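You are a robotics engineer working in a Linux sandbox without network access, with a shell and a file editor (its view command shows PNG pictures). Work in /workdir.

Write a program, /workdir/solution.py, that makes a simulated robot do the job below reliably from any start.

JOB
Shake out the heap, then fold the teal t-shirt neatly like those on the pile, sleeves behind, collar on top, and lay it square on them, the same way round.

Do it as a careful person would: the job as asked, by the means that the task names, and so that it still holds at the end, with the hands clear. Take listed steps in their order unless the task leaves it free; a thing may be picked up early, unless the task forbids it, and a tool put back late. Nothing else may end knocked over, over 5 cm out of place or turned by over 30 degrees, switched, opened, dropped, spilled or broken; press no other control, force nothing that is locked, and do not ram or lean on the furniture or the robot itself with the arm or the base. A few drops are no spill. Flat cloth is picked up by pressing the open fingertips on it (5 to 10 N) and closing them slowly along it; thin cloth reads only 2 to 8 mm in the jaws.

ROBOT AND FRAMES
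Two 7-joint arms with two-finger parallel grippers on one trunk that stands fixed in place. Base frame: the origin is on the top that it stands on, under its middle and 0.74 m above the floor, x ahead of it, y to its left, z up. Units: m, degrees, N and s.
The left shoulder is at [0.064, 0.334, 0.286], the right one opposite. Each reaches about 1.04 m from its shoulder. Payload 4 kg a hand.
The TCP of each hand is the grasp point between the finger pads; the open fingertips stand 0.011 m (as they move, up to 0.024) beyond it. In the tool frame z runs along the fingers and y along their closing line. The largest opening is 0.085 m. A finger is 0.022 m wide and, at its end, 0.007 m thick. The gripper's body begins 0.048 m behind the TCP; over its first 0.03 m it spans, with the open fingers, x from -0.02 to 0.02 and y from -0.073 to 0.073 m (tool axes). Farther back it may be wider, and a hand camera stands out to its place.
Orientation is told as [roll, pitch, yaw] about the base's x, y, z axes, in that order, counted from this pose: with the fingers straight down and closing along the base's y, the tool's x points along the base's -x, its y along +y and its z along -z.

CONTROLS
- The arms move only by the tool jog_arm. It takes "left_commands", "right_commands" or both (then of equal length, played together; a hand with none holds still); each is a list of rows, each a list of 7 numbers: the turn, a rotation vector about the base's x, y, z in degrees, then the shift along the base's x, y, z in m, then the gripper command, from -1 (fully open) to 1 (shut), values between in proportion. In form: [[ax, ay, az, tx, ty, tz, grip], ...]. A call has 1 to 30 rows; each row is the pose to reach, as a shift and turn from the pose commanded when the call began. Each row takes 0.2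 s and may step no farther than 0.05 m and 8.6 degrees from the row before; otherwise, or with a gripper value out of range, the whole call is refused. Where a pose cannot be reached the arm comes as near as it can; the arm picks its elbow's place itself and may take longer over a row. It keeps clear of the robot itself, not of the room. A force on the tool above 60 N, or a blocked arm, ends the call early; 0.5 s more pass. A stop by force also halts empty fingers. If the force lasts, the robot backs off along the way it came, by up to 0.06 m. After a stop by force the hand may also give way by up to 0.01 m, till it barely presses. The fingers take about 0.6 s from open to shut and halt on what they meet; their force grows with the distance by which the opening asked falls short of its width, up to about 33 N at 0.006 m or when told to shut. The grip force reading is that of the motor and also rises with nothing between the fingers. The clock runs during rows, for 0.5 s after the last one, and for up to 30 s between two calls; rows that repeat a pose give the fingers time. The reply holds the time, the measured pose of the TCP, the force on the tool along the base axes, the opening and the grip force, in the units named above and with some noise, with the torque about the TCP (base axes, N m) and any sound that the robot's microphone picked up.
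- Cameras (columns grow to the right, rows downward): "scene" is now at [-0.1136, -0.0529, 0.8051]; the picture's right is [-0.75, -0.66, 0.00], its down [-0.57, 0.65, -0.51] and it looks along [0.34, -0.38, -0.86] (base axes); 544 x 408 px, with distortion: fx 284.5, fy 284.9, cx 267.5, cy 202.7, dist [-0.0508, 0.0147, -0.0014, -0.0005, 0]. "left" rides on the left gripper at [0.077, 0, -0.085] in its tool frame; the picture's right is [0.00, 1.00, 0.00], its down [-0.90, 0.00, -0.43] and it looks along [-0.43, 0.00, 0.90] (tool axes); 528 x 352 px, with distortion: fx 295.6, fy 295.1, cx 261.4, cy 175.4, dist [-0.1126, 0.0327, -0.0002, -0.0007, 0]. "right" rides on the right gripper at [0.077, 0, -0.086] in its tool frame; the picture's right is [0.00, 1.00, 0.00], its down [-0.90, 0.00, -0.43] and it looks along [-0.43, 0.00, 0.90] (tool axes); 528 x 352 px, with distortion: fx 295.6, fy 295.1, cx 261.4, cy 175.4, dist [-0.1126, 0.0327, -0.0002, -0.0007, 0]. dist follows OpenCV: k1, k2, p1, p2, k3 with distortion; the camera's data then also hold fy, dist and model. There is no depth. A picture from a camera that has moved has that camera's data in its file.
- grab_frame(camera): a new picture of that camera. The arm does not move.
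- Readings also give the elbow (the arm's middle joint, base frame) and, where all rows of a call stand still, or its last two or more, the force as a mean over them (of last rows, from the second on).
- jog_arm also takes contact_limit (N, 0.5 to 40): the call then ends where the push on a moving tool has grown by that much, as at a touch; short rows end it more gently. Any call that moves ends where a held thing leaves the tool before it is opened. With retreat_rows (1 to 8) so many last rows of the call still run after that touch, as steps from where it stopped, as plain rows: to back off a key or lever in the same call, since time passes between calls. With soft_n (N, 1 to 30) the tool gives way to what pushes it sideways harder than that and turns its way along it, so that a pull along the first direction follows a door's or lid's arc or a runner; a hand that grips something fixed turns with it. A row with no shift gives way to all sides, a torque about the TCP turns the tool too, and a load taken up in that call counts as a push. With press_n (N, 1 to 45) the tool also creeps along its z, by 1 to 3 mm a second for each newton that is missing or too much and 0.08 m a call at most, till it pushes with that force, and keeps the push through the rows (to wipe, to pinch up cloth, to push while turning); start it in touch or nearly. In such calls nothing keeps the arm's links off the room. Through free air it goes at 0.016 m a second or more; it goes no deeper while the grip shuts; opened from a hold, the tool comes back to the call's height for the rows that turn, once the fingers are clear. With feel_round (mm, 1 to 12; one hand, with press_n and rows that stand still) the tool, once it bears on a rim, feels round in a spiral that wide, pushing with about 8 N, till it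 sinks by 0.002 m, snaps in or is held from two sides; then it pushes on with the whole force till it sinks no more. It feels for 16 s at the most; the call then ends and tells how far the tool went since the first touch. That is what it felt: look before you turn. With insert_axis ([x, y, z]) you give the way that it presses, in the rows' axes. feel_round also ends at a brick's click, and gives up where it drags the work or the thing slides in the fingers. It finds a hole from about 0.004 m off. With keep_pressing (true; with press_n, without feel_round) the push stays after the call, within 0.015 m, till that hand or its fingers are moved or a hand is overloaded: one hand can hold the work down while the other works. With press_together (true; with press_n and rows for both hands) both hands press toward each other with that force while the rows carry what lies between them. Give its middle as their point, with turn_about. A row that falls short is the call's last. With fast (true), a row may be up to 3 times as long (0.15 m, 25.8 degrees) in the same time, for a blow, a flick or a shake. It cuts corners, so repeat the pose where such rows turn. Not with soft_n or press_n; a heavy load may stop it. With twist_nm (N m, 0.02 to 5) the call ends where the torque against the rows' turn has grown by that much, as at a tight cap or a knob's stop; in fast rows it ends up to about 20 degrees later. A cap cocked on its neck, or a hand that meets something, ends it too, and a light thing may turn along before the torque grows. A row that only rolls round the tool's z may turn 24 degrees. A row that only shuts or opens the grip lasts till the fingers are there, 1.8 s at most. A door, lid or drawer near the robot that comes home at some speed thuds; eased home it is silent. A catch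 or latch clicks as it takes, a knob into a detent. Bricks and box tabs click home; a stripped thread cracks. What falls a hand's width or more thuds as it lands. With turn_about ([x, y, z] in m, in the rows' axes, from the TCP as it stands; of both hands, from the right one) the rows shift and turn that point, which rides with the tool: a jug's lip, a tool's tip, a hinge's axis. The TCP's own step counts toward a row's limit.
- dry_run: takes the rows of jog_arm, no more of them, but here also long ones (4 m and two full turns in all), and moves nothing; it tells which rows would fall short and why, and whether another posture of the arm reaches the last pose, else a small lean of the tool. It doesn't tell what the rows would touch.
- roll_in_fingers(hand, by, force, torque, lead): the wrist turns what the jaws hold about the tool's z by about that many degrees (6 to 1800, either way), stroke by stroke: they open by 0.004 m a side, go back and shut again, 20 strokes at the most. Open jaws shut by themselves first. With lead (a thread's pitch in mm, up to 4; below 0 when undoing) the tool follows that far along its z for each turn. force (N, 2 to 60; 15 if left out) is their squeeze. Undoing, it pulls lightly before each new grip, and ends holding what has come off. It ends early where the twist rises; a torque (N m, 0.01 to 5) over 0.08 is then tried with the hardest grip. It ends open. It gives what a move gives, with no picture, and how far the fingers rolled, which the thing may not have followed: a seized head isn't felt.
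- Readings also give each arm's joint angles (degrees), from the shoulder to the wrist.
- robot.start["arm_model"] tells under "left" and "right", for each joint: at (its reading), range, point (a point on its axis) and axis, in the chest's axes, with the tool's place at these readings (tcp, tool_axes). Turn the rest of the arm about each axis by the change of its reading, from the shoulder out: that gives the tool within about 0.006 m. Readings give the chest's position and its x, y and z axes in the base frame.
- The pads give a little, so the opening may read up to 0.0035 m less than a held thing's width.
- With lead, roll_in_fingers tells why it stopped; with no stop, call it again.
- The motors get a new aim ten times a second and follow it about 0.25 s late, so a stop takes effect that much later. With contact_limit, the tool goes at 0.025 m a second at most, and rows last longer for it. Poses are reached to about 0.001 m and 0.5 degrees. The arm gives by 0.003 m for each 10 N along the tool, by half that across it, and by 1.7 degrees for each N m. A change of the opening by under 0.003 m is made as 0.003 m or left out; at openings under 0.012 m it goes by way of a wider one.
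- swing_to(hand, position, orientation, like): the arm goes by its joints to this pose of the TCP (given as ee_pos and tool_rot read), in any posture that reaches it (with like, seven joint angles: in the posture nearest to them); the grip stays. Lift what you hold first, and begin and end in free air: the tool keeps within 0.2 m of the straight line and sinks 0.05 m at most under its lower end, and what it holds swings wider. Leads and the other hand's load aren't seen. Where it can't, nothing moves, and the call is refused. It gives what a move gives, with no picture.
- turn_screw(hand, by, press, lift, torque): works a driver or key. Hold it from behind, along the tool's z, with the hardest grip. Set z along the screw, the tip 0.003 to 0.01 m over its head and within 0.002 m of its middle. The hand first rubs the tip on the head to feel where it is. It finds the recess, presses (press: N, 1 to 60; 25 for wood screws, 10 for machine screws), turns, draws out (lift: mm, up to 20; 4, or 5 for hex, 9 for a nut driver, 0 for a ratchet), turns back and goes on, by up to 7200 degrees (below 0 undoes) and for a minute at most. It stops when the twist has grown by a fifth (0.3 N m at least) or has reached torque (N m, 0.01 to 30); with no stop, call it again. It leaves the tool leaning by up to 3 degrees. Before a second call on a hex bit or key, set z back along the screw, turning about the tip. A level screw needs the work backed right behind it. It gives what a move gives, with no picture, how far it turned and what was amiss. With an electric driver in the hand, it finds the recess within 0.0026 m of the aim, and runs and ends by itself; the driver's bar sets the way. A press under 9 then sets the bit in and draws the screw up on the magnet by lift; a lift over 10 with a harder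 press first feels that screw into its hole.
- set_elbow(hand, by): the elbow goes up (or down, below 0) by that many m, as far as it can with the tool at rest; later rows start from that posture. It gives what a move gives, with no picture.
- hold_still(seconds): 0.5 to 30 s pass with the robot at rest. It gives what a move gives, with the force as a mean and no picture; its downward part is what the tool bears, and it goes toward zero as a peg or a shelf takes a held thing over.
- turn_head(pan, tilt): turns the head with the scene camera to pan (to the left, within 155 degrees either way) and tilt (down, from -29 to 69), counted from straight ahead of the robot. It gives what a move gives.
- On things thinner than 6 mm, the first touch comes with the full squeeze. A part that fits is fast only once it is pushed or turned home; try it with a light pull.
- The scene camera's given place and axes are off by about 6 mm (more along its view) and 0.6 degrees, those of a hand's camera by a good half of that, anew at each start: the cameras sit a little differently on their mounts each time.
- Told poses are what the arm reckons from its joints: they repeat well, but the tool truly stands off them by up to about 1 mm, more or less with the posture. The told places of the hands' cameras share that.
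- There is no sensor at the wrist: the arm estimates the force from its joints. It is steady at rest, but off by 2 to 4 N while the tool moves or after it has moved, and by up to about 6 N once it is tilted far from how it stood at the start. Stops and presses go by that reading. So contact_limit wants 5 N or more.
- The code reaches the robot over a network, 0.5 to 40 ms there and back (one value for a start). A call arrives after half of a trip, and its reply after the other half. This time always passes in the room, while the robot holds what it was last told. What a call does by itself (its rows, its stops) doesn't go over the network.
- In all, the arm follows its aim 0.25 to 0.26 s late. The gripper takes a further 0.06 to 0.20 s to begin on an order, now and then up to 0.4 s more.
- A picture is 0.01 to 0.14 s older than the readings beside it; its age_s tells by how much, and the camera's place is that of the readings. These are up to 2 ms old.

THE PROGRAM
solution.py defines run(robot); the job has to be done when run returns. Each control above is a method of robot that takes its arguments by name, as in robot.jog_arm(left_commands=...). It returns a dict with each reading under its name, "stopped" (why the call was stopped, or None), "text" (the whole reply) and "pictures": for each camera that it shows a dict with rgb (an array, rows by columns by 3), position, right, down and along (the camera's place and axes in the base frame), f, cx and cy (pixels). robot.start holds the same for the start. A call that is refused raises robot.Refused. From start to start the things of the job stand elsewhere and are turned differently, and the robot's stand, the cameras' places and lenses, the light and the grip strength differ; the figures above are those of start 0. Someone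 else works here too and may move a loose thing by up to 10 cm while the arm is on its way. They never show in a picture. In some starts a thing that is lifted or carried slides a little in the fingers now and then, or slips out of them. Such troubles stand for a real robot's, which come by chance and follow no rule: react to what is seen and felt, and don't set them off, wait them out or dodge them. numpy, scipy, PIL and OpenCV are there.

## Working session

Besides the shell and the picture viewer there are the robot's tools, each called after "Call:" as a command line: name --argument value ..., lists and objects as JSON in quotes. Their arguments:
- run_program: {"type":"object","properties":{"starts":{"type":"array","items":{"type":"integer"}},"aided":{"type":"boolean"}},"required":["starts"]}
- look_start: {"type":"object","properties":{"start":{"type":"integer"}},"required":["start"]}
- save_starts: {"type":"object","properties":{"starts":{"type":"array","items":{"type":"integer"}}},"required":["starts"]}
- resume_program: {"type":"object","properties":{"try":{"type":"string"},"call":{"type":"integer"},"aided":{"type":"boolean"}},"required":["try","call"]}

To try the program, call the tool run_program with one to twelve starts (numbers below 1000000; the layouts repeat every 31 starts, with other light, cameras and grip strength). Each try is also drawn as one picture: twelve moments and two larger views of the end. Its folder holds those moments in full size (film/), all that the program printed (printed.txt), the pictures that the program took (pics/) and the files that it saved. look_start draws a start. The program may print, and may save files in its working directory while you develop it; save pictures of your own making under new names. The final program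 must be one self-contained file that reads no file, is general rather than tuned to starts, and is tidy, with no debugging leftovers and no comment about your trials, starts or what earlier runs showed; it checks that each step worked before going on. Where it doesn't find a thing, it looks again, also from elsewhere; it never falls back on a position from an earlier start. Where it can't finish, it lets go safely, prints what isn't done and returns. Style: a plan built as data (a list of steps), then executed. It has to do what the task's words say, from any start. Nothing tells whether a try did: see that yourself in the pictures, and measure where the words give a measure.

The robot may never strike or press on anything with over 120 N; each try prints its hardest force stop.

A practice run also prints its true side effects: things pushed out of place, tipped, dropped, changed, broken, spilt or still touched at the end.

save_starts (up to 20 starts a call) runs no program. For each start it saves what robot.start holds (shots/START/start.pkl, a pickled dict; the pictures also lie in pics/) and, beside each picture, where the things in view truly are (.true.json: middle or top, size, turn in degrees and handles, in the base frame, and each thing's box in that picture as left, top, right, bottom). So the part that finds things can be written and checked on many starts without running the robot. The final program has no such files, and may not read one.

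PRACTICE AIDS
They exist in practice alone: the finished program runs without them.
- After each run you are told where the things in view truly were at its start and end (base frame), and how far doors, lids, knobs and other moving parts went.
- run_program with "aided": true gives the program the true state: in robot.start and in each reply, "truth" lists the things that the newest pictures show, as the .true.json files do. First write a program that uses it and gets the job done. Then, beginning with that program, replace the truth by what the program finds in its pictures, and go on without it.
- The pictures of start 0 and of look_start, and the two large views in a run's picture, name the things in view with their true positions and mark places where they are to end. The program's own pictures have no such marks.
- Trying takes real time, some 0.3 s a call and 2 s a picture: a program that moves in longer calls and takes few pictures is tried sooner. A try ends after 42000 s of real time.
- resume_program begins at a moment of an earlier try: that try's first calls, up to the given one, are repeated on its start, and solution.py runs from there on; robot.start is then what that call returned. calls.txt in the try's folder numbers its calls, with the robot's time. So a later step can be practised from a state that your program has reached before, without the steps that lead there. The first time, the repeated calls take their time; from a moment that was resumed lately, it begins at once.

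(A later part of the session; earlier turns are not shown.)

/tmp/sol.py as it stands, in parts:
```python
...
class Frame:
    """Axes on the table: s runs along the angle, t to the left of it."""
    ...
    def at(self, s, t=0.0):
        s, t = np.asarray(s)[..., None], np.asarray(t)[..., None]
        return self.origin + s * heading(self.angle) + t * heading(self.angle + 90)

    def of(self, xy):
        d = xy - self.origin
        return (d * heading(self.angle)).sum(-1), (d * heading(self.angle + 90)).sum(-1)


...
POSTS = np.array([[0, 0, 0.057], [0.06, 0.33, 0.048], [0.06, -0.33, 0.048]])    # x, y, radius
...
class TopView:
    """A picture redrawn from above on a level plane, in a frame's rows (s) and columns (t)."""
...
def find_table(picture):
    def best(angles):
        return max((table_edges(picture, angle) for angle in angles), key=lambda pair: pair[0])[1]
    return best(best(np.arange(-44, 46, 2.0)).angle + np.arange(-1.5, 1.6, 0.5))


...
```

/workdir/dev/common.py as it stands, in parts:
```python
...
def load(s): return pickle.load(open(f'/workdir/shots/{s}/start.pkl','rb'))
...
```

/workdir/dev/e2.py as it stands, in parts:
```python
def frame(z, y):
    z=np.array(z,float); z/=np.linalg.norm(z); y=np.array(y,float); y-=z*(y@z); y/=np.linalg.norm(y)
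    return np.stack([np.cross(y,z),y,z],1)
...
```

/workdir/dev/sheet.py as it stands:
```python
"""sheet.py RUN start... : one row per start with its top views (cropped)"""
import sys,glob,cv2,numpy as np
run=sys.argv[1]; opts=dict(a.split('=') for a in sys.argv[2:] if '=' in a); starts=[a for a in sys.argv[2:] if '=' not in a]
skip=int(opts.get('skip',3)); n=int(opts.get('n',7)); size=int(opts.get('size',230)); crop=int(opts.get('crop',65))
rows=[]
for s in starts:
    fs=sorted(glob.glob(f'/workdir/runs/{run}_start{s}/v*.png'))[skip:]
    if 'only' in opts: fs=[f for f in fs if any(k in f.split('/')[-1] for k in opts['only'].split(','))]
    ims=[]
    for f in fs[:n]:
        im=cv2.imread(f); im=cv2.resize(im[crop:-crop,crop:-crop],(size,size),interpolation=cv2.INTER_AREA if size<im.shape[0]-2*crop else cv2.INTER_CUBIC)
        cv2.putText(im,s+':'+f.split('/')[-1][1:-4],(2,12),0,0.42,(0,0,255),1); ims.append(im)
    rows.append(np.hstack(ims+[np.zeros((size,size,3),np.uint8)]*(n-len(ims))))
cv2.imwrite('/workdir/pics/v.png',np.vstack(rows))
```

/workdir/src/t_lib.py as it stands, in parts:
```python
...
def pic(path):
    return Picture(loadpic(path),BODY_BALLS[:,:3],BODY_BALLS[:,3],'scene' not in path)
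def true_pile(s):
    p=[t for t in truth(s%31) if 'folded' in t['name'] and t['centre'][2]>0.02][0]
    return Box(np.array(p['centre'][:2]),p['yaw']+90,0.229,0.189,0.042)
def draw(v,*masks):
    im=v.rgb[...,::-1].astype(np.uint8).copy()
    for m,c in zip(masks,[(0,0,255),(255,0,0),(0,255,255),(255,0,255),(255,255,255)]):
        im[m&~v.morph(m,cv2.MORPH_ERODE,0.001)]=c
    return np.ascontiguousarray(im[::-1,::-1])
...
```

View /workdir/pics/v.png

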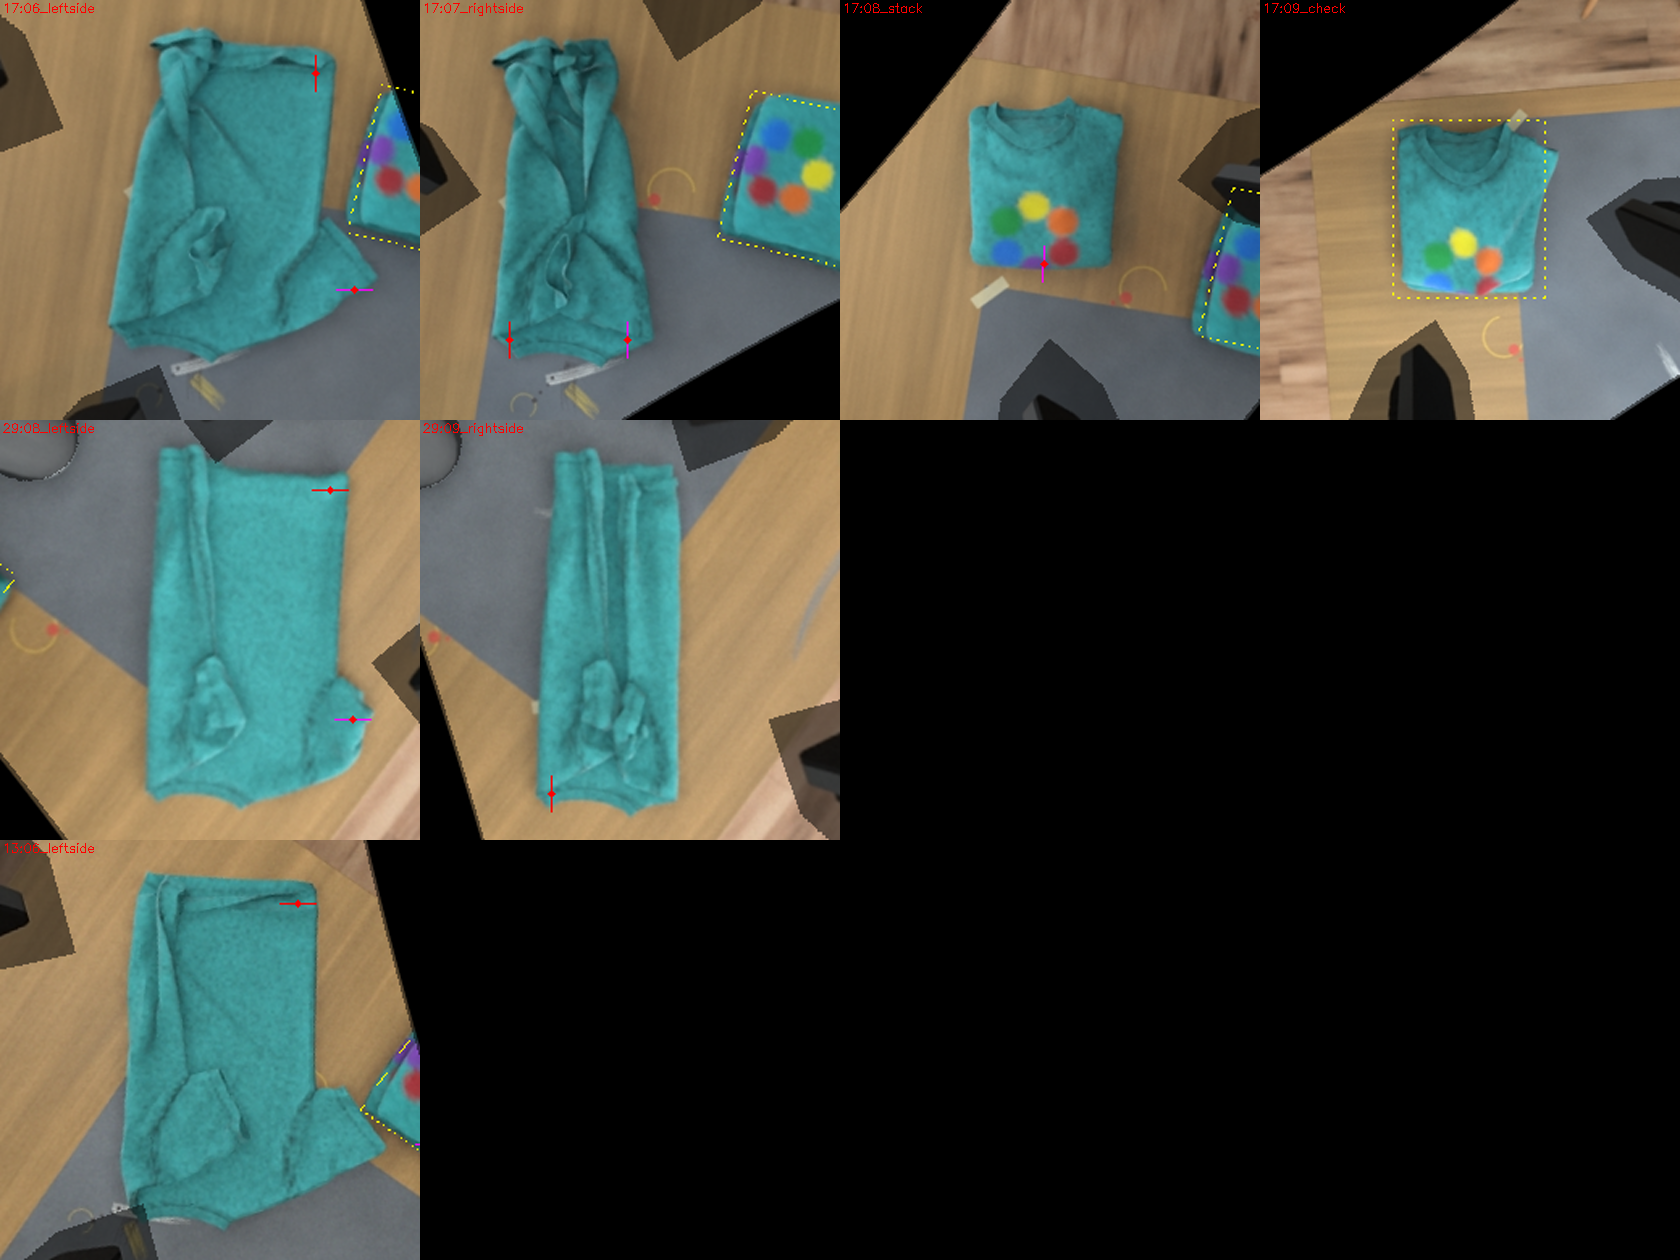

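```bash
cd /workdir; cat src/t_lib.py; cat src/t_mock.py; ls shots | head -40; python3 - <<'P'
import json
d=json.load(open('/workdir/shots/1/pics/000_scene.true.json'))
print(json.dumps(d)[:2500])
P
```

```text
import sys,time,pickle,glob,json; sys.path.insert(0,'/workdir/dev')
from common import truth,loadpic,load
exec(''.join(open('/workdir/src/'+f).read() for f in ('a_head.py','b_arm.py','c_robot.py','d_vision.py','e_routes.py','f_steps.py','g_plan.py')))
def pic(path):
    return Picture(loadpic(path),BODY_BALLS[:,:3],BODY_BALLS[:,3],'scene' not in path)
def true_pile(s):
    p=[t for t in truth(s%31) if 'folded' in t['name'] and t['centre'][2]>0.02][0]
    return Box(np.array(p['centre'][:2]),p['yaw']+90,0.229,0.189,0.042)
def draw(v,*masks):
    im=v.rgb[...,::-1].astype(np.uint8).copy()
    for m,c in zip(masks,[(0,0,255),(255,0,0),(0,255,255),(255,0,255),(255,255,255)]):
        im[m&~v.morph(m,cv2.MORPH_ERODE,0.001)]=c
    return np.ascontiguousarray(im[::-1,::-1])
from mont import mont
"""python3 t_mock.py starts... : runs ../solution.py (dev build) on a kinematic mock"""
import sys,os,time,pickle,glob,json; sys.path.insert(0,'/workdir/dev')
from common import truth,load,loadpic
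import numpy as np, cv2
SRC=open('/workdir/solution.py').read()
TAB=pickle.load(open('/workdir/dev/tables.pkl','rb'))
HEAP=np.array([(0.13,0),(0.11,0.05),(0.085,0.055),(0.06,0.08),(0.02,0.065),(-0.04,0.06),(-0.08,0.045),(-0.07,0.015),(-0.12,0.005),(-0.095,-0.075),(-0.075,-0.07),(-0.05,-0.087),(0.03,-0.095),(0.08,-0.075)])
def half(p): return np.array(list(p)+[(s,-t) for s,t in p[::-1]])
FLAT=half([(0.008,0),(0,0.055),(0.02,0.095),(0.06,0.16),(0.11,0.195),(0.18,0.18),(0.2,0.16),(0.43,0.16)])
SHAKEN=half([(0.03,0),(0.03,0.16),(0.22,0.165),(0.27,0.21),(0.33,0.21),(0.28,0.08),(0.24,0)])
DOTS=[((0.0,0),(230,225,50)),((0.02,-0.034),(40,170,90)),((0.06,-0.034),(45,125,220)),((0.08,0),(140,80,200)),((0.06,0.034),(200,60,65)),((0.02,0.034),(240,130,70))]
def mock(s):
    os.makedirs(f'/tmp/mock/{s}',exist_ok=True); os.chdir(f'/tmp/mock/{s}')
    for f in glob.glob('*.png'): os.remove(f)
    G={}; exec(SRC,G); g=type('g',(),G); Frame,R=G['Frame'],G['Rotation']
    tr=truth(s); p=[t for t in tr if 'folded' in t['name'] and t['centre'][2]>0.02][0]
    pile=G['Box'](np.array(p['centre'][:2]),p['yaw']+90,0.222,0.184,0.04)
    oc=np.array([t for t in tr if t['name']=='teal t-shirt'][0]['own_corners'])[:,:2]
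    W=dict(frame=Frame(oc[2:].mean(0),G['bearing'](oc[3]-oc[2])),poly=HEAP,dots=None,taut=0.41)
    class Refused(Exception): pass
    class Rob:
        def __init__(self):
            self.start=load(s); self.st={k:v for k,v in self.start.items() if k!='pictures'}; self.t=0; self.cpu=time.process_time()
        def axes(self,h): return R.from_euler('xyz',self.st[h+'_tool_rot'],degrees=True).as_matrix()*[-1,1,-1]
        def put(self,h,pos,ax):
            st=self.st; st[h+'_ee_pos']=list(map(float,pos)); st[h+'_tool_rot']=R.from_matrix(ax*[-1,1,-1]).as_euler('xyz',degrees=True).tolist()
            lean=np.degrees(np.arccos(np.clip(-ax[2,2],-1,1)))*G['unit'](-ax[:2,2]); pose=np.r_[pos,0,lean]
            x,y,_=ax[:,0]@G['tool_axes'](pose); pose[3]=-np.degrees(np.arctan2(y,x)); a=G['Arm'](h,pose)
            st[h+'_elbow']=a.elbow.tolist(); st[h+'_joint angles']=[0,10,0,90,0,80,float(a.twist)*(-1 if h=='left' else 1)]
            return a
        def out(self,dt,stopped=None,**k):
            self.t+=dt+time.process_time()-self.cpu; self.st['time_s']=self.t; o=dict(self.st,stopped=stopped,text='',**k); self.cpu=time.process_time(); return o
        def swing_to(self,hand,position,orientation,like):
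            self.put(hand,position,R.from_euler('xyz',orientation,degrees=True).as_matrix()*[-1,1,-1]); return self.out(7)
        def set_elbow(self,**k): return self.out(2)
        def turn_head(self,**k): return self.out(1)
        def hold_still(self,seconds): return self.out(seconds)
        def jog_arm(self,fast=False,press_n=None,contact_limit=None,**k):
            c={h[:-9]:np.array(v) for h,v in k.items() if h.endswith('_commands')}; n=len(next(iter(c.values()))); m=3 if fast else 1; stopped=None
            base={h:(np.array(self.st[h+'_ee_pos']),self.axes(h)) for h in c}
            for h,rows in c.items():
                if len(rows)!=n or n>30: raise Refused('count')
                r=np.vstack([np.zeros(7),rows]); q=R.from_rotvec(r[:,:3],degrees=True)
                if np.linalg.norm(np.diff(r[:,3:6],axis=0),axis=1).max()>0.05*m or np.degrees((q[1:]*q[:-1].inv()).magnitude()).max()>8.6*m: raise Refused('step too far')
            worst=0
            for i in range(n):
                A={h:self.put(h,base[h][0]+c[h][i,3:6],R.from_rotvec(c[h][i,:3],degrees=True).as_matrix()@base[h][1]) if h in c else self.put(h,np.array(self.st[h+'_ee_pos']),self.axes(h)) for h in ('left','right')}
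                v=[float(A[h].strain(pile)) for h in A]+[float(A['left'].crowding(A['right'].balls))]
                if max(v)>worst: worst=max(v); why=np.round(v,1).tolist(),i,n
                if contact_limit and len(c)==2 and np.linalg.norm(np.subtract(self.st['left_ee_pos'],self.st['right_ee_pos']))>W['taut']-0.035: stopped='force'; break
            if worst>4: G['log']('   MOCK strain l,r,crowd',why)
            for h in c:
                gap=(1-c[h][-1,6])*0.0425; self.st[h+'_width']=max(gap,0.004); self.st[h+'_gripper_force']=30 if gap<1e-4 else 0
            return self.out(0.2*n+0.5+(2 if press_n or contact_limit else 0),stopped)
        def grab_frame(self,camera):
            if camera=='scene': return self.out(0,pictures=self.start['pictures'])
            t=time.process_time()
            d=dict(self.start['pictures'][camera]); ax=self.axes(camera); ca=ax@G['HAND_CAMERA_AXES']; ca/=np.linalg.norm(ca,axis=0)
            d.update(position=np.array(self.st[camera+'_ee_pos'])+ax@G['HAND_CAMERA'],right=ca[:,0],down=ca[:,1],along=ca[:,2])
            im=np.zeros_like(d['rgb']); im[:]=(190,155,105); d['rgb']=im; P=G['Picture'](d,np.zeros((0,3)),[],False)
            def poly(xy,z,col):
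                xy=np.vstack([np.linspace(a,b,12) for a,b in zip(xy,np.roll(xy,-1,0))]); px=P.pixels(G['lifted'](xy,z)); px=px[px[:,0]>-9000]
                if len(px)>2: cv2.fillPoly(im,[np.round(px*16).astype(np.int32)],col,cv2.LINE_AA,4)
            def dots(f,z):
                for (a,b),col in DOTS: poly(G['ring'](f.at(a,b),0.018),z,col)
            poly(pile.at(*(np.array([(1,1),(1,-1),(-1,-1),(-1,1)])*[0.111,0.092]).T),0.03,(65,170,170)); dots(Frame(pile.at(-0.015),pile.angle+180),0.04)
            xy=W['frame'].at(*W['poly'].T); z=W.get('z',0.008)
            poly(xy,z,(65,170,170))
            if W['dots']: dots(W['dots'],z)
            self.cpu+=time.process_time()-t
            return self.out(0,pictures={camera:d})
    Rob.Refused=Refused
    J=G['Job']; sal=J.shake_and_lay
    def sal2(self,lay,*a,**k):
        W['taut']=lay.width+0.01; o=sal(self,lay,*a,**k); W.update(frame=lay.frame,poly=SHAKEN if lay.run<0.35 else FLAT,dots=None)
        if lay.run<0.35 and ((self.rig_first_left_is_3)!=lay.forward): W['dots']=Frame(lay.frame.at(0.2),lay.frame.angle+180)
        return o
    J.shake_and_lay=sal2
    pin=G['Rig'].pinch
    def pin2(self,route,*a,**k):
        job=G['_JOB'][0]; step=G['_STEP'][0]
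        if step=='shake': job.rig_first_left_is_3=bool(np.linalg.norm(route.poses['left'][1,:2]-oc[3])<0.06)
        if 'side' in step:
            k_=1 if 'left' in step else -1; q=W['poly'].copy(); q[:,1]=k_*np.minimum(k_*q[:,1],0.092); W['poly']=q
        if step=='half':
            f=W['frame']; W.update(frame=Frame(f.at(0.34),f.angle),poly=np.array([(1,1),(1,-1),(-1,-1),(-1,1)])*[0.111,0.092],dots=Frame(f.at(0.325),f.angle+180),z=0.06 if pile.outside(f.at(0.34))<0 else 0.02)
        if step=='stack': W.update(frame=pile,dots=Frame(pile.at(-0.015),pile.angle+180),z=0.06)
        return pin(self,route,*a,**k)
    G['Rig'].pinch=pin2
    try: G['run'](Rob())
    except Exception as e:
        import traceback; G['log']('CRASH',traceback.format_exc())
    return s
if __name__=='__main__':
    from multiprocessing import Pool
    cv2.setNumThreads(1)
    L=[int(a) for a in sys.argv[1:]] or list(range(31))
    for s in Pool(2).imap(mock,L):
        lines=open(f'/tmp/mock/{s}/log.txt').read().split('\n')
        print(s,'t',lines[-2].split()[0] if lines[-2].split() else '','routes',' '.join(l.split()[3] for l in lines if ' route ' in l),*['\n     '+l[:150] for l in lines if 'TROUBLE' in l or 'MOCK' in l or 'Error' in l])
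0
1
10
11
12
13
14
15
16
17
18
19
2
20
21
22
23
24
25
26
27
28
29
3
30
31
32
4
5
6
62
7
8
9
{"time_s": 0.0, "things": [{"name": "teal t-shirt", "centre": [0.184, 0.133, 0.031], "corners": [[0.235, 0.036, 0.002], [0.195, 0.245, 0.006], [0.135, 0.234, 0.004], [0.151, 0.009, 0.011]], "top_z": 0.109, "own_corners": [[0.118, 0.176, 0.001], [0.181, 0.139, 0.002], [0.162, 0.022, 0.001], [0.188, 0.226, 0.001]], "lies_open": 0.2, "neck": [0.236, 0.062, 0.005], "box": [243, 193, 319, 258]}, {"name": "folded teal t-shirt", "centre": [0.359, -0.109, 0.031], "size": [0.189, 0.229, 0.021], "yaw": -137.0, "tilt": 0, "foot_top_z": [0.021, 0.042], "box": [337, 177, 418, 245]}, {"name": "folded teal t-shirt", "centre": [0.35, -0.116, 0.01], "size": [0.189, 0.229, 0.021], "yaw": -140.0, "tilt": 0, "foot_top_z": [-0.002, 0.022], "box": [334, 197, 413, 247]}]}
```

```bash
cd /workdir/src; cat > /tmp/lay.py <<'P'
exec(open('/workdir/src/t_lib.py').read())
TAB=pickle.load(open('/workdir/dev/tables.pkl','rb'))
print(type(TAB), list(TAB.items())[:2] if isinstance(TAB,dict) else TAB[:2])
ims=[]
for s in [1,2,3,4,6,11,16,18,21,26,0,19,14,5,27]:
    p=pic(f'/workdir/shots/{s}/pics/000_scene.png')
    v=TopView(p,Frame(np.array([0.3,0.0]),0.0),0.0,half=0.64,cell=0.004)
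    im=draw(v)
    def px(xy): return tuple(int(round((v.ticks[-1]-c)/v.cell)) for c in v.frame.of(np.array(xy))[::-1])
    T=find_table(p); c=[T.at(a*T.length/2,b*T.width/2) for a,b in((1,1),(1,-1),(-1,-1),(-1,1))]
    cv2.polylines(im,[np.array([px(q) for q in c])],True,(0,0,255),1)
    for x,y,r in POSTS: cv2.circle(im,px((x,y)),int(r/v.cell),(255,0,0),1)
    cv2.putText(im,str(s),(5,20),0,0.7,(0,0,255),2); ims.append(im)
    P=true_pile(s); print(s,np.round(P.origin,3),round(P.angle),'table',round(T.angle), 'pile in table',np.round(T.of(P.origin),3),round(T.length,2),round(T.width,2))
cv2.imwrite('/workdir/pics/v.png',np.vstack([np.hstack(ims[i:i+5]) for i in (0,5,10)]))
P
python3 /tmp/lay.py
```

```text
<class 'dict'> [(0, (np.float64(-0.767944870877505), array([-0.124, -0.396]), array([0.712, 0.384]))), (1, (np.float64(-0.7766715171374766), array([-0.304, -0.176]), array([0.492, 0.42 ])))]
1 [ 0.359 -0.109] -47 table -45 pile in table [0.241 0.099] 0.8 0.69
2 [ 0.382 -0.15 ] -48 table 46 pile in table [ 0.116 -0.225] 0.63 0.81
3 [ 0.32 -0.06] -36 table -44 pile in table [0.238 0.134] 0.79 0.63
4 [ 0.4  -0.13] -38 table -44 pile in table [0.236 0.139] 0.8 0.63
6 [ 0.395 -0.071] -46 table -44 pile in table [0.239 0.149] 0.8 0.69
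11 [ 0.322 -0.145] -45 table 44 pile in table [ 0.088 -0.245] 0.62 0.79
16 [ 0.372 -0.097] -52 table -45 pile in table [0.239 0.137] 0.78 0.65
18 [ 0.385 -0.098] -47 table -44 pile in table [0.251 0.147] 0.79 0.64
21 [ 0.397 -0.119] -34 table 45 pile in table [ 0.147 -0.212] 0.64 0.78
26 [ 0.349 -0.104] -37 table -45 pile in table [0.225 0.123] 0.8 0.64
0 [ 0.241 -0.564] 218 table -44 pile in table [ 0.347 -0.231] 0.98 0.78
19 [ 0.223 -0.47 ] 221 table 45 pile in table [-0.232 -0.298] 0.79 0.93
14 [0.476 0.387] -1 table 0 pile in table [0.229 0.235] 0.79 0.83
5 [ 0.596 -0.239] 270 table 0 pile in table [ 0.364 -0.236] 1.0 0.8
27 [ 0.538 -0.21 ] -82 table 0 pile in table [ 0.322 -0.195] 0.97 0.79
```

View /workdir/pics/v.png

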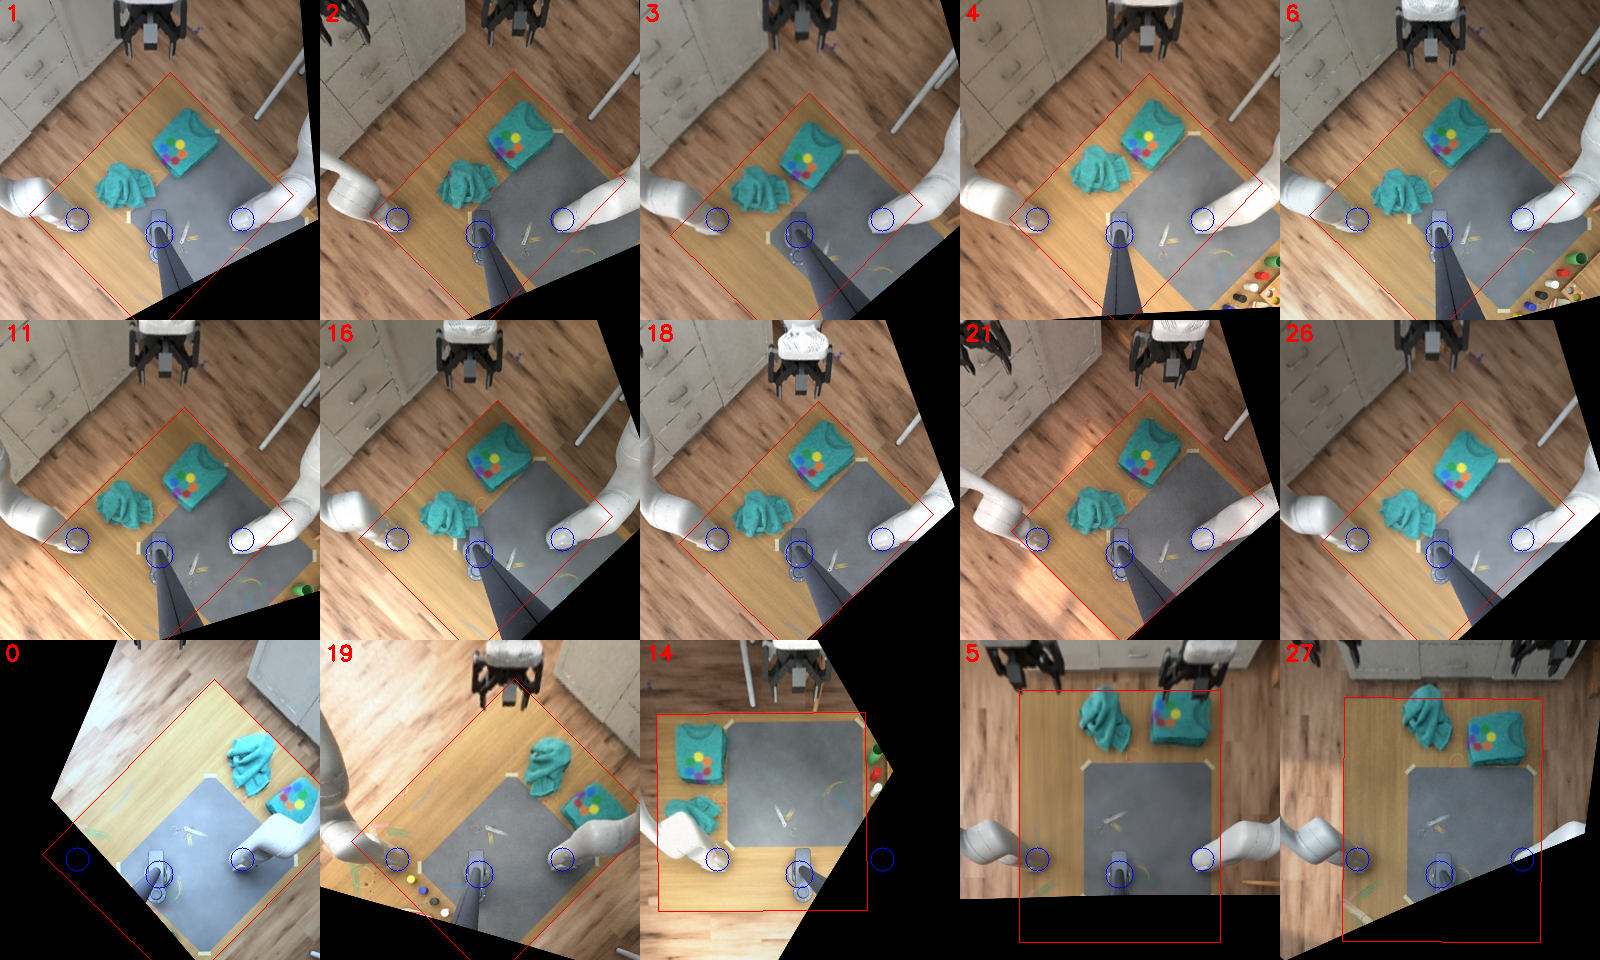

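```bash
cd /workdir; for s in 5 7 12 13 24 25 19 29; do echo == $(head -1 runs/014_start$s/log.txt | cut -c14-); grep -E "outline|TROUBLE|fingers" runs/014_start$s/log.txt | cut -c1-8,14-190 | sed -E 's/F\[[^]]*\]//g'; done
```

```text
== start 5 {'tip_inset': 0.016}
  34.5     fingers l w0.0039 g43 z0.028  r w0.0039 g42 z0.026 
  61.2     fingers l w0.0039 g43 z0.027  r w0.0036 g42 z0.027 
  78.5     outline s -0.001 0.409 len 0.402 0.03:-110/92 0.06:-158/162 0.12:-205/228 0.18:-147/205 0.24:-151/157 0.30:-155/155 0.36:-155/152 0.40:-122/157
  91.0     fingers l w0.0072 g5 z0.027  r w0.0045 g36 z0.026 
  93.3     fingers l w0.0048 g43 z0.029  r w0.0045 g36 z0.026 
 100.5     outline s 0.019 0.428 len 0.402 0.03:-60/12 0.06:-152/90 0.12:-206/88 0.18:-148/84 0.24:-155/76 0.30:-160/62 0.36:-163/62 0.40:-152/71
 109.1     fingers l w0.0045 g42 z0.026  r w0.0033 g42 z0.026 
 118.4     outline s 0.023 0.431 len 0.402 0.03:-59/-19 0.06:-99/81 0.12:-89/79 0.18:-87/75 0.24:-85/71 0.30:-80/61 0.36:-91/71 0.40:-79/81
 125.6     fingers l w0.0015 g43 z0.029  r w0.0045 g43 z0.030 
 145.6     fingers l w0.0852 g0 z0.271  r w0.0072 g30 z0.032 
== start 7 {'tip_inset': 0.023, 'side_lean': 0, 'side_sweep': 0, 'half_lean': 0, 'carry_lean': 40}
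  38.4     fingers l w0.0056 g18 z0.027  r w0.0067 g3 z0.026 
  40.5     fingers l w0.0056 g18 z0.027  r w0.0048 g25 z0.028 
  69.6     fingers l w0.0043 g25 z0.027  r w0.0036 g25 z0.027 
  85.8     outline s -0.001 0.418 len 0.407 0.03:-118/98 0.06:-169/165 0.12:-226/236 0.18:-167/211 0.24:-151/160 0.30:-156/157 0.36:-157/152 0.40:-153/155
  98.7     fingers l w0.0060 g9 z0.026  r w0.0036 g24 z0.027 
 100.2     fingers l w0.0053 g17 z0.027  r w0.0036 g24 z0.027 
 107.3     outline s 0.009 0.428 len 0.407 0.03:-98/78 0.06:-166/94 0.12:-229/90 0.18:-178/82 0.24:-156/71 0.30:-160/57 0.36:-164/60 0.40:-158/70
 119.1     fingers l w0.0043 g25 z0.026  r w0.0043 g5 z0.026 
 126.0     fingers l w0.0043 g25 z0.026  r w0.0040 g8 z0.027 
 132.9     outline s 0.016 0.427 len 0.407 0.03:-62/59 0.06:-81/75 0.12:-65/77 0.18:-63/73 0.24:-63/64 0.30:-61/52 0.36:-67/64 0.40:-68/83
 139.6     fingers l w0.0000 g20 z0.028  r w0.0029 g25 z0.028 
 139.6  TROUBLE the left hand caught no cloth -> None l w0.0000 g20 z0.028  r w0.0029 g25 z0.028 
 147.3     fingers l w0.0043 g25 z0.028  r w0.0053 g24 z0.027 
 162.5     fingers l w0.0852 g0 z0.270  r w0.0053 g17 z0.030 
== start 12 {'tip_inset': 0.016, 'sleeve_turn': 90, 'carry_inset': 0.03}
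  35.9     fingers l w0.0040 g26 z0.027  r w0.0043 g32 z0.026 
  65.0     fingers l w0.0036 g32 z0.026  r w0.0032 g32 z0.027 
  81.9     outline s -0.001 0.43 len 0.42 0.03:-119/95 0.06:-167/148 0.12:-187/199 0.18:-168/205 0.24:-152/163 0.30:-158/159 0.36:-163/154 0.40:-160/156
  95.7     fingers l w0.0040 g31 z0.026  r w0.0072 g3 z0.028 
  97.9     fingers l w0.0040 g32 z0.026  r w0.0040 g32 z0.028 
 104.3     outline s 0.016 0.449 len 0.42 0.03:-73/51 0.06:-155/65 0.12:-185/67 0.18:-174/67 0.24:-154/65 0.30:-157/60 0.36:-163/50 0.40:-162/51
 116.6     fingers l w0.0032 g32 z0.025  r w0.0085 g4 z0.028 
 118.9     fingers l w0.0032 g32 z0.025  r w0.0049 g32 z0.030 
 125.8     outline s 0.018 0.451 len 0.42 0.03:-13/41 0.06:-24/103 0.12:-43/99 0.18:-33/95 0.24:-33/88 0.30:-44/80 0.36:-58/71 0.40:-61/75
 139.2     fingers l w0.0000 g26 z0.027  r w0.0000 g23 z0.025 
 139.2  TROUBLE the left hand caught no cloth -> None l w0.0000 g26 z0.027  r w0.0000 g23 z0.025 
 145.5     fingers l w0.0023 g24 z0.029  r w0.0000 g24 z0.025 
 145.5  TROUBLE the right hand caught no cloth -> None l w0.0023 g24 z0.029  r w0.0000 g24 z0.025 
 153.6     fingers l w0.0032 g32 z0.028  r w0.0000 g26 z0.025 
 153.6  TROUBLE the right hand caught no cloth -> None l w0.0032 g32 z0.028  r w0.0000 g26 z0.025 
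== start 13 {'tip_inset': 0.023, 'hem_turn': 0, 'half_pinch': 0.03, 'half_rise': 0.13, 'carry_two': True}
  34.8     fingers l w0.0068 g14 z0.029  r w0.0048 g15 z0.026 
  62.7     fingers l w0.0032 g22 z0.027  r w0.0036 g22 z0.027 
  79.1     outline s -0.001 0.444 len 0.436 0.03:-115/95 0.06:-170/165 0.12:-227/234 0.18:-151/207 0.24:-154/160 0.30:-157/158 0.36:-162/156 0.40:-165/154
  87.2     fingers l w0.0044 g22 z0.027  r w0.0044 g22 z0.026 
  94.9     outline s 0.006 0.443 len 0.436 0.03:-95/81 0.06:-163/91 0.12:-307/91 0.18:-285/87 0.24:-144/82 0.30:-145/85 0.36:-147/79 0.40:-147/75
 105.0     fingers l w0.0060 g4 z0.027  r w0.0000 g12 z0.060 
 107.0     fingers l w0.0040 g22 z0.027  r w0.0000 g12 z0.060 
 107.0  TROUBLE the right hand caught no cloth -> None l w0.0040 g22 z0.027  r w0.0000 g12 z0.060 
 117.4     fingers l w0.0040 g22 z0.027  r w0.0000 g12 z0.060 
 117.4  TROUBLE the right hand caught no cloth -> None l w0.0040 g22 z0.027  r w0.0000 g12 z0.060 
 127.6     fingers l w0.0052 g22 z0.027  r w0.0000 g12 z0.060 
 127.6  TROUBLE the right hand caught no cloth -> None l w0.0052 g22 z0.027  r w0.0000 g12 z0.060 
== start 24 {'tip_inset': 0.023, 'side_lean': 45, 'side_rise': 0.04, 'half_lean': 0, 'carry_inset': 0.03}
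  36.2     fingers l w0.0048 g34 z0.028  r w0.0048 g36 z0.027 
  71.2     fingers l w0.0053 g6 z0.028  r w0.0076 g4 z0.027 
  78.0     fingers l w0.0037 g36 z0.029  r w0.0039 g8 z0.028 
  97.8     outline s -0.001 0.408 len 0.397 0.03:-108/95 0.06:-148/156 0.12:-182/218 0.18:-154/207 0.24:-155/158 0.30:-160/155 0.36:-141/150 0.40:-33/145
 105.8     fingers l w0.0039 g36 z0.026  r w0.0037 g36 z0.028 
 114.0     outline s 0.016 0.424 len 0.397 0.03:-69/25 0.06:-135/93 0.12:-183/99 0.18:-154/91 0.24:-159/84 0.30:-167/71 0.36:-183/82 0.40:-81/97
 120.1     fingers l w0.0044 g31 z0.025  r w0.0037 g33 z0.028 
 126.7     outline s 0.013 0.423 len 0.397 0.03:-79/75 0.06:-89/91 0.12:-87/95 0.18:-85/91 0.24:-79/85 0.30:-75/75 0.36:-67/98 0.40:-59/114
 133.7     fingers l w0.0000 g30 z0.027  r w0.0039 g36 z0.030 
 133.7  TROUBLE the left hand caught no cloth -> None l w0.0000 g30 z0.027  r w0.0039 g36 z0.030 
 145.5     fingers l w0.0055 g4 z0.028  r w0.0080 g5 z0.030 
 147.3     fingers l w0.0012 g36 z0.031  r w0.0039 g36 z0.031 
 171.2     fingers l w0.0849 g0 z0.270  r w0.0080 g10 z0.032 
 172.7     fingers l w0.0849 g0 z0.270  r w0.0055 g36 z0.033 
== start 25 {'tip_inset': 0.03, 'side_lean': 45, 'side_rise': 0.04, 'carry_two': True}
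  42.2     fingers l w0.0058 g6 z0.027  r w0.0080 g8 z0.029 
  44.0     fingers l w0.0045 g43 z0.029  r w0.0058 g32 z0.029 
  75.6     fingers l w0.0032 g42 z0.027  r w0.0038 g14 z0.026 
  93.1     outline s -0.0 0.423 len 0.412 0.03:-112/110 0.06:-170/168 0.12:-184/202 0.18:-156/186 0.24:-154/160 0.30:-156/160 0.36:-162/156 0.40:-165/154
 103.8     fingers l w0.0035 g28 z0.027  r w0.0064 g10 z0.027 
 105.9     fingers l w0.0035 g29 z0.027  r w0.0038 g42 z0.030 
 112.7     outline s 0.018 0.435 len 0.412 0.03:-70/78 0.06:-154/92 0.12:-180/90 0.18:-153/84 0.24:-154/78 0.30:-160/74 0.36:-168/56 0.40:-176/49
 119.8     fingers l w0.0045 g43 z0.029  r w0.0035 g43 z0.027 
 127.1     outline s 0.015 0.43 len 0.412 0.03:-86/62 0.06:-102/70 0.12:-96/70 0.18:-90/72 0.24:-86/74 0.30:-78/76 0.36:-68/68 0.40:-52/83
 137.0     fingers l w0.0029 g31 z0.028  r w0.0218 g0 z0.270 
 150.0     fingers l w0.0224 g0 z0.270  r w0.0000 g34 z0.025 
 150.0  TROUBLE the right hand caught no cloth -> None l w0.0224 g0 z0.270  r w0.0000 g34 z0.025 
 158.8     fingers l w0.0000 g35 z0.024  r w0.0349 g0 z0.270 
 158.8  TROUBLE the left hand caught no cloth -> None l w0.0000 g35 z0.024  r w0.0349 g0 z0.270 
 164.9     fingers l w0.0000 g34 z0.024  r w0.0349 g0 z0.270 
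 164.9  TROUBLE the left hand caught no cloth -> None l w0.0000 g34 z0.024  r w0.0349 g0 z0.270 
== start 19 {'tip_inset': 0.03, 'sleeve_turn': 90, 'half_lean': 50, 'half_pinch': 0.03, 'carry_lean': 40}
  41.2     fingers l w0.0048 g29 z0.027  r w0.0084 g7 z0.029 
  47.2     fingers l w0.0048 g29 z0.027  r w0.0069 g15 z0.030 
  80.7     fingers l w0.0060 g6 z0.027  r w0.0039 g21 z0.028 
  82.8     fingers l w0.0036 g28 z0.029  r w0.0039 g21 z0.028 
 100.2     outline s -0.0 0.435 len 0.409 0.03:-114/102 0.06:-173/165 0.12:-193/210 0.18:-157/204 0.24:-157/162 0.30:-158/161 0.36:-162/156 0.40:-54/145
 108.1     fingers l w0.0039 g28 z0.028  r w0.0045 g25 z0.028 
 115.1     outline s 0.005 0.439 len 0.409 0.03:-103/70 0.06:-175/70 0.12:-199/63 0.18:-162/67 0.24:-165/65 0.30:-169/59 0.36:-175/53 0.40:-163/37
 126.0     fingers l w0.0075 g4 z0.026  r w0.0075 g4 z0.029 
 128.2     fingers l w0.0039 g28 z0.028  r w0.0045 g28 z0.030 
 134.4     outline s 0.022 0.451 len 0.409 0.03:-34/83 0.06:-37/95 0.12:-37/85 0.18:-39/89 0.24:-41/89 0.30:-43/85 0.36:-53/85 0.40:-45/76
 139.6     fingers l w0.0000 g23 z0.028  r w0.0225 g0 z0.270 
 139.6  TROUBLE the left hand caught no cloth -> None l w0.0000 g23 z0.028  r w0.0225 g0 z0.270 
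 149.5     fingers l w0.0039 g6 z0.028  r w0.0351 g0 z0.270 
 155.6     fingers l w0.0033 g5 z0.029  r w0.0351 g0 z0.270 
 162.0  TROUBLE the cloth lies where the hands cannot get at it -> None l w0.0216 g0 z0.135  r w0.0351 g0 z0.270 
 169.8     fingers l w0.0000 g24 z0.024  r w0.0351 g0 z0.270 
 169.8  TROUBLE the left hand caught no cloth -> None l w0.0000 g24 z0.024  r w0.0351 g0 z0.270 
== start 29 {'tip_inset': 0.016, 'hem_turn': 0, 'half_pinch': 0.03, 'half_rise': 0.13, 'carry_inset': 0.005, 'carry_gap': 0.06, 'carry_lean': 40}
  40.3     fingers l w0.0036 g27 z0.026  r w0.0073 g3 z0.027 
  41.8     fingers l w0.0036 g27 z0.026  r w0.0044 g26 z0.029 
  59.0  TROUBLE the left hand fell short -> None l w0.0036 g27 z0.293  r w0.0039 g27 z0.303 
  79.0     fingers l w0.0039 g27 z0.026  r w0.0023 g27 z0.029 
 113.2     fingers l w0.0036 g26 z0.027  r w0.0039 g7 z0.027 
 119.5     fingers l w0.0036 g27 z0.027  r w0.0039 g5 z0.029 
 139.0     outline s -0.001 0.433 len 0.418 0.03:-132/103 0.06:-171/162 0.12:-183/226 0.18:-148/206 0.24:-153/165 0.30:-157/160 0.36:-166/155 0.40:-167/150
 142.8  TROUBLE the left hand fell short -> None l w0.0447 g0 z0.165  r w0.0447 g0 z0.120 
 149.8     outline s -0.0 0.437 len 0.419 0.03:-131/103 0.06:-167/159 0.12:-178/226 0.18:-147/211 0.24:-152/168 0.30:-159/161 0.36:-167/156 0.40:-169/149
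 163.6     fingers l w0.0057 g4 z0.029  r w0.0023 g27 z0.026 
 169.7     fingers l w0.0044 g7 z0.029  r w0.0023 g27 z0.026 
 178.5     outline s 0.004 0.451 len 0.419 0.03:-107/99 0.06:-156/99 0.12:-176/97 0.18:-133/99 0.24:-136/96 0.30:-140/92 0.36:-145/88 0.40:-147/85
 191.6     fingers l w0.0057 g3 z0.027  r w0.0065 g19 z0.028 
 198.2     fingers l w0.0044 g7 z0.029  r w0.0065 g19 z0.028 
 205.5     outline s 0.006 0.456 len 0.419 0.03:-80/90 0.06:-80/90 0.12:-80/88 0.18:-80/88 0.24:-82/86 0.30:-82/80 0.36:-86/76 0.40:-80/70
 210.3     fingers l w0.0000 g22 z0.029  r w0.0221 g0 z0.270 
 210.3  TROUBLE the left hand caught no cloth -> None l w0.0000 g22 z0.029  r w0.0221 g0 z0.270 
```

```bash
cd /workdir; python3 dev/sheet.py 014 5 7 24 skip=3 n=4 size=420 crop=80 only=rightside,stack,check
```

```text
(no output)
```

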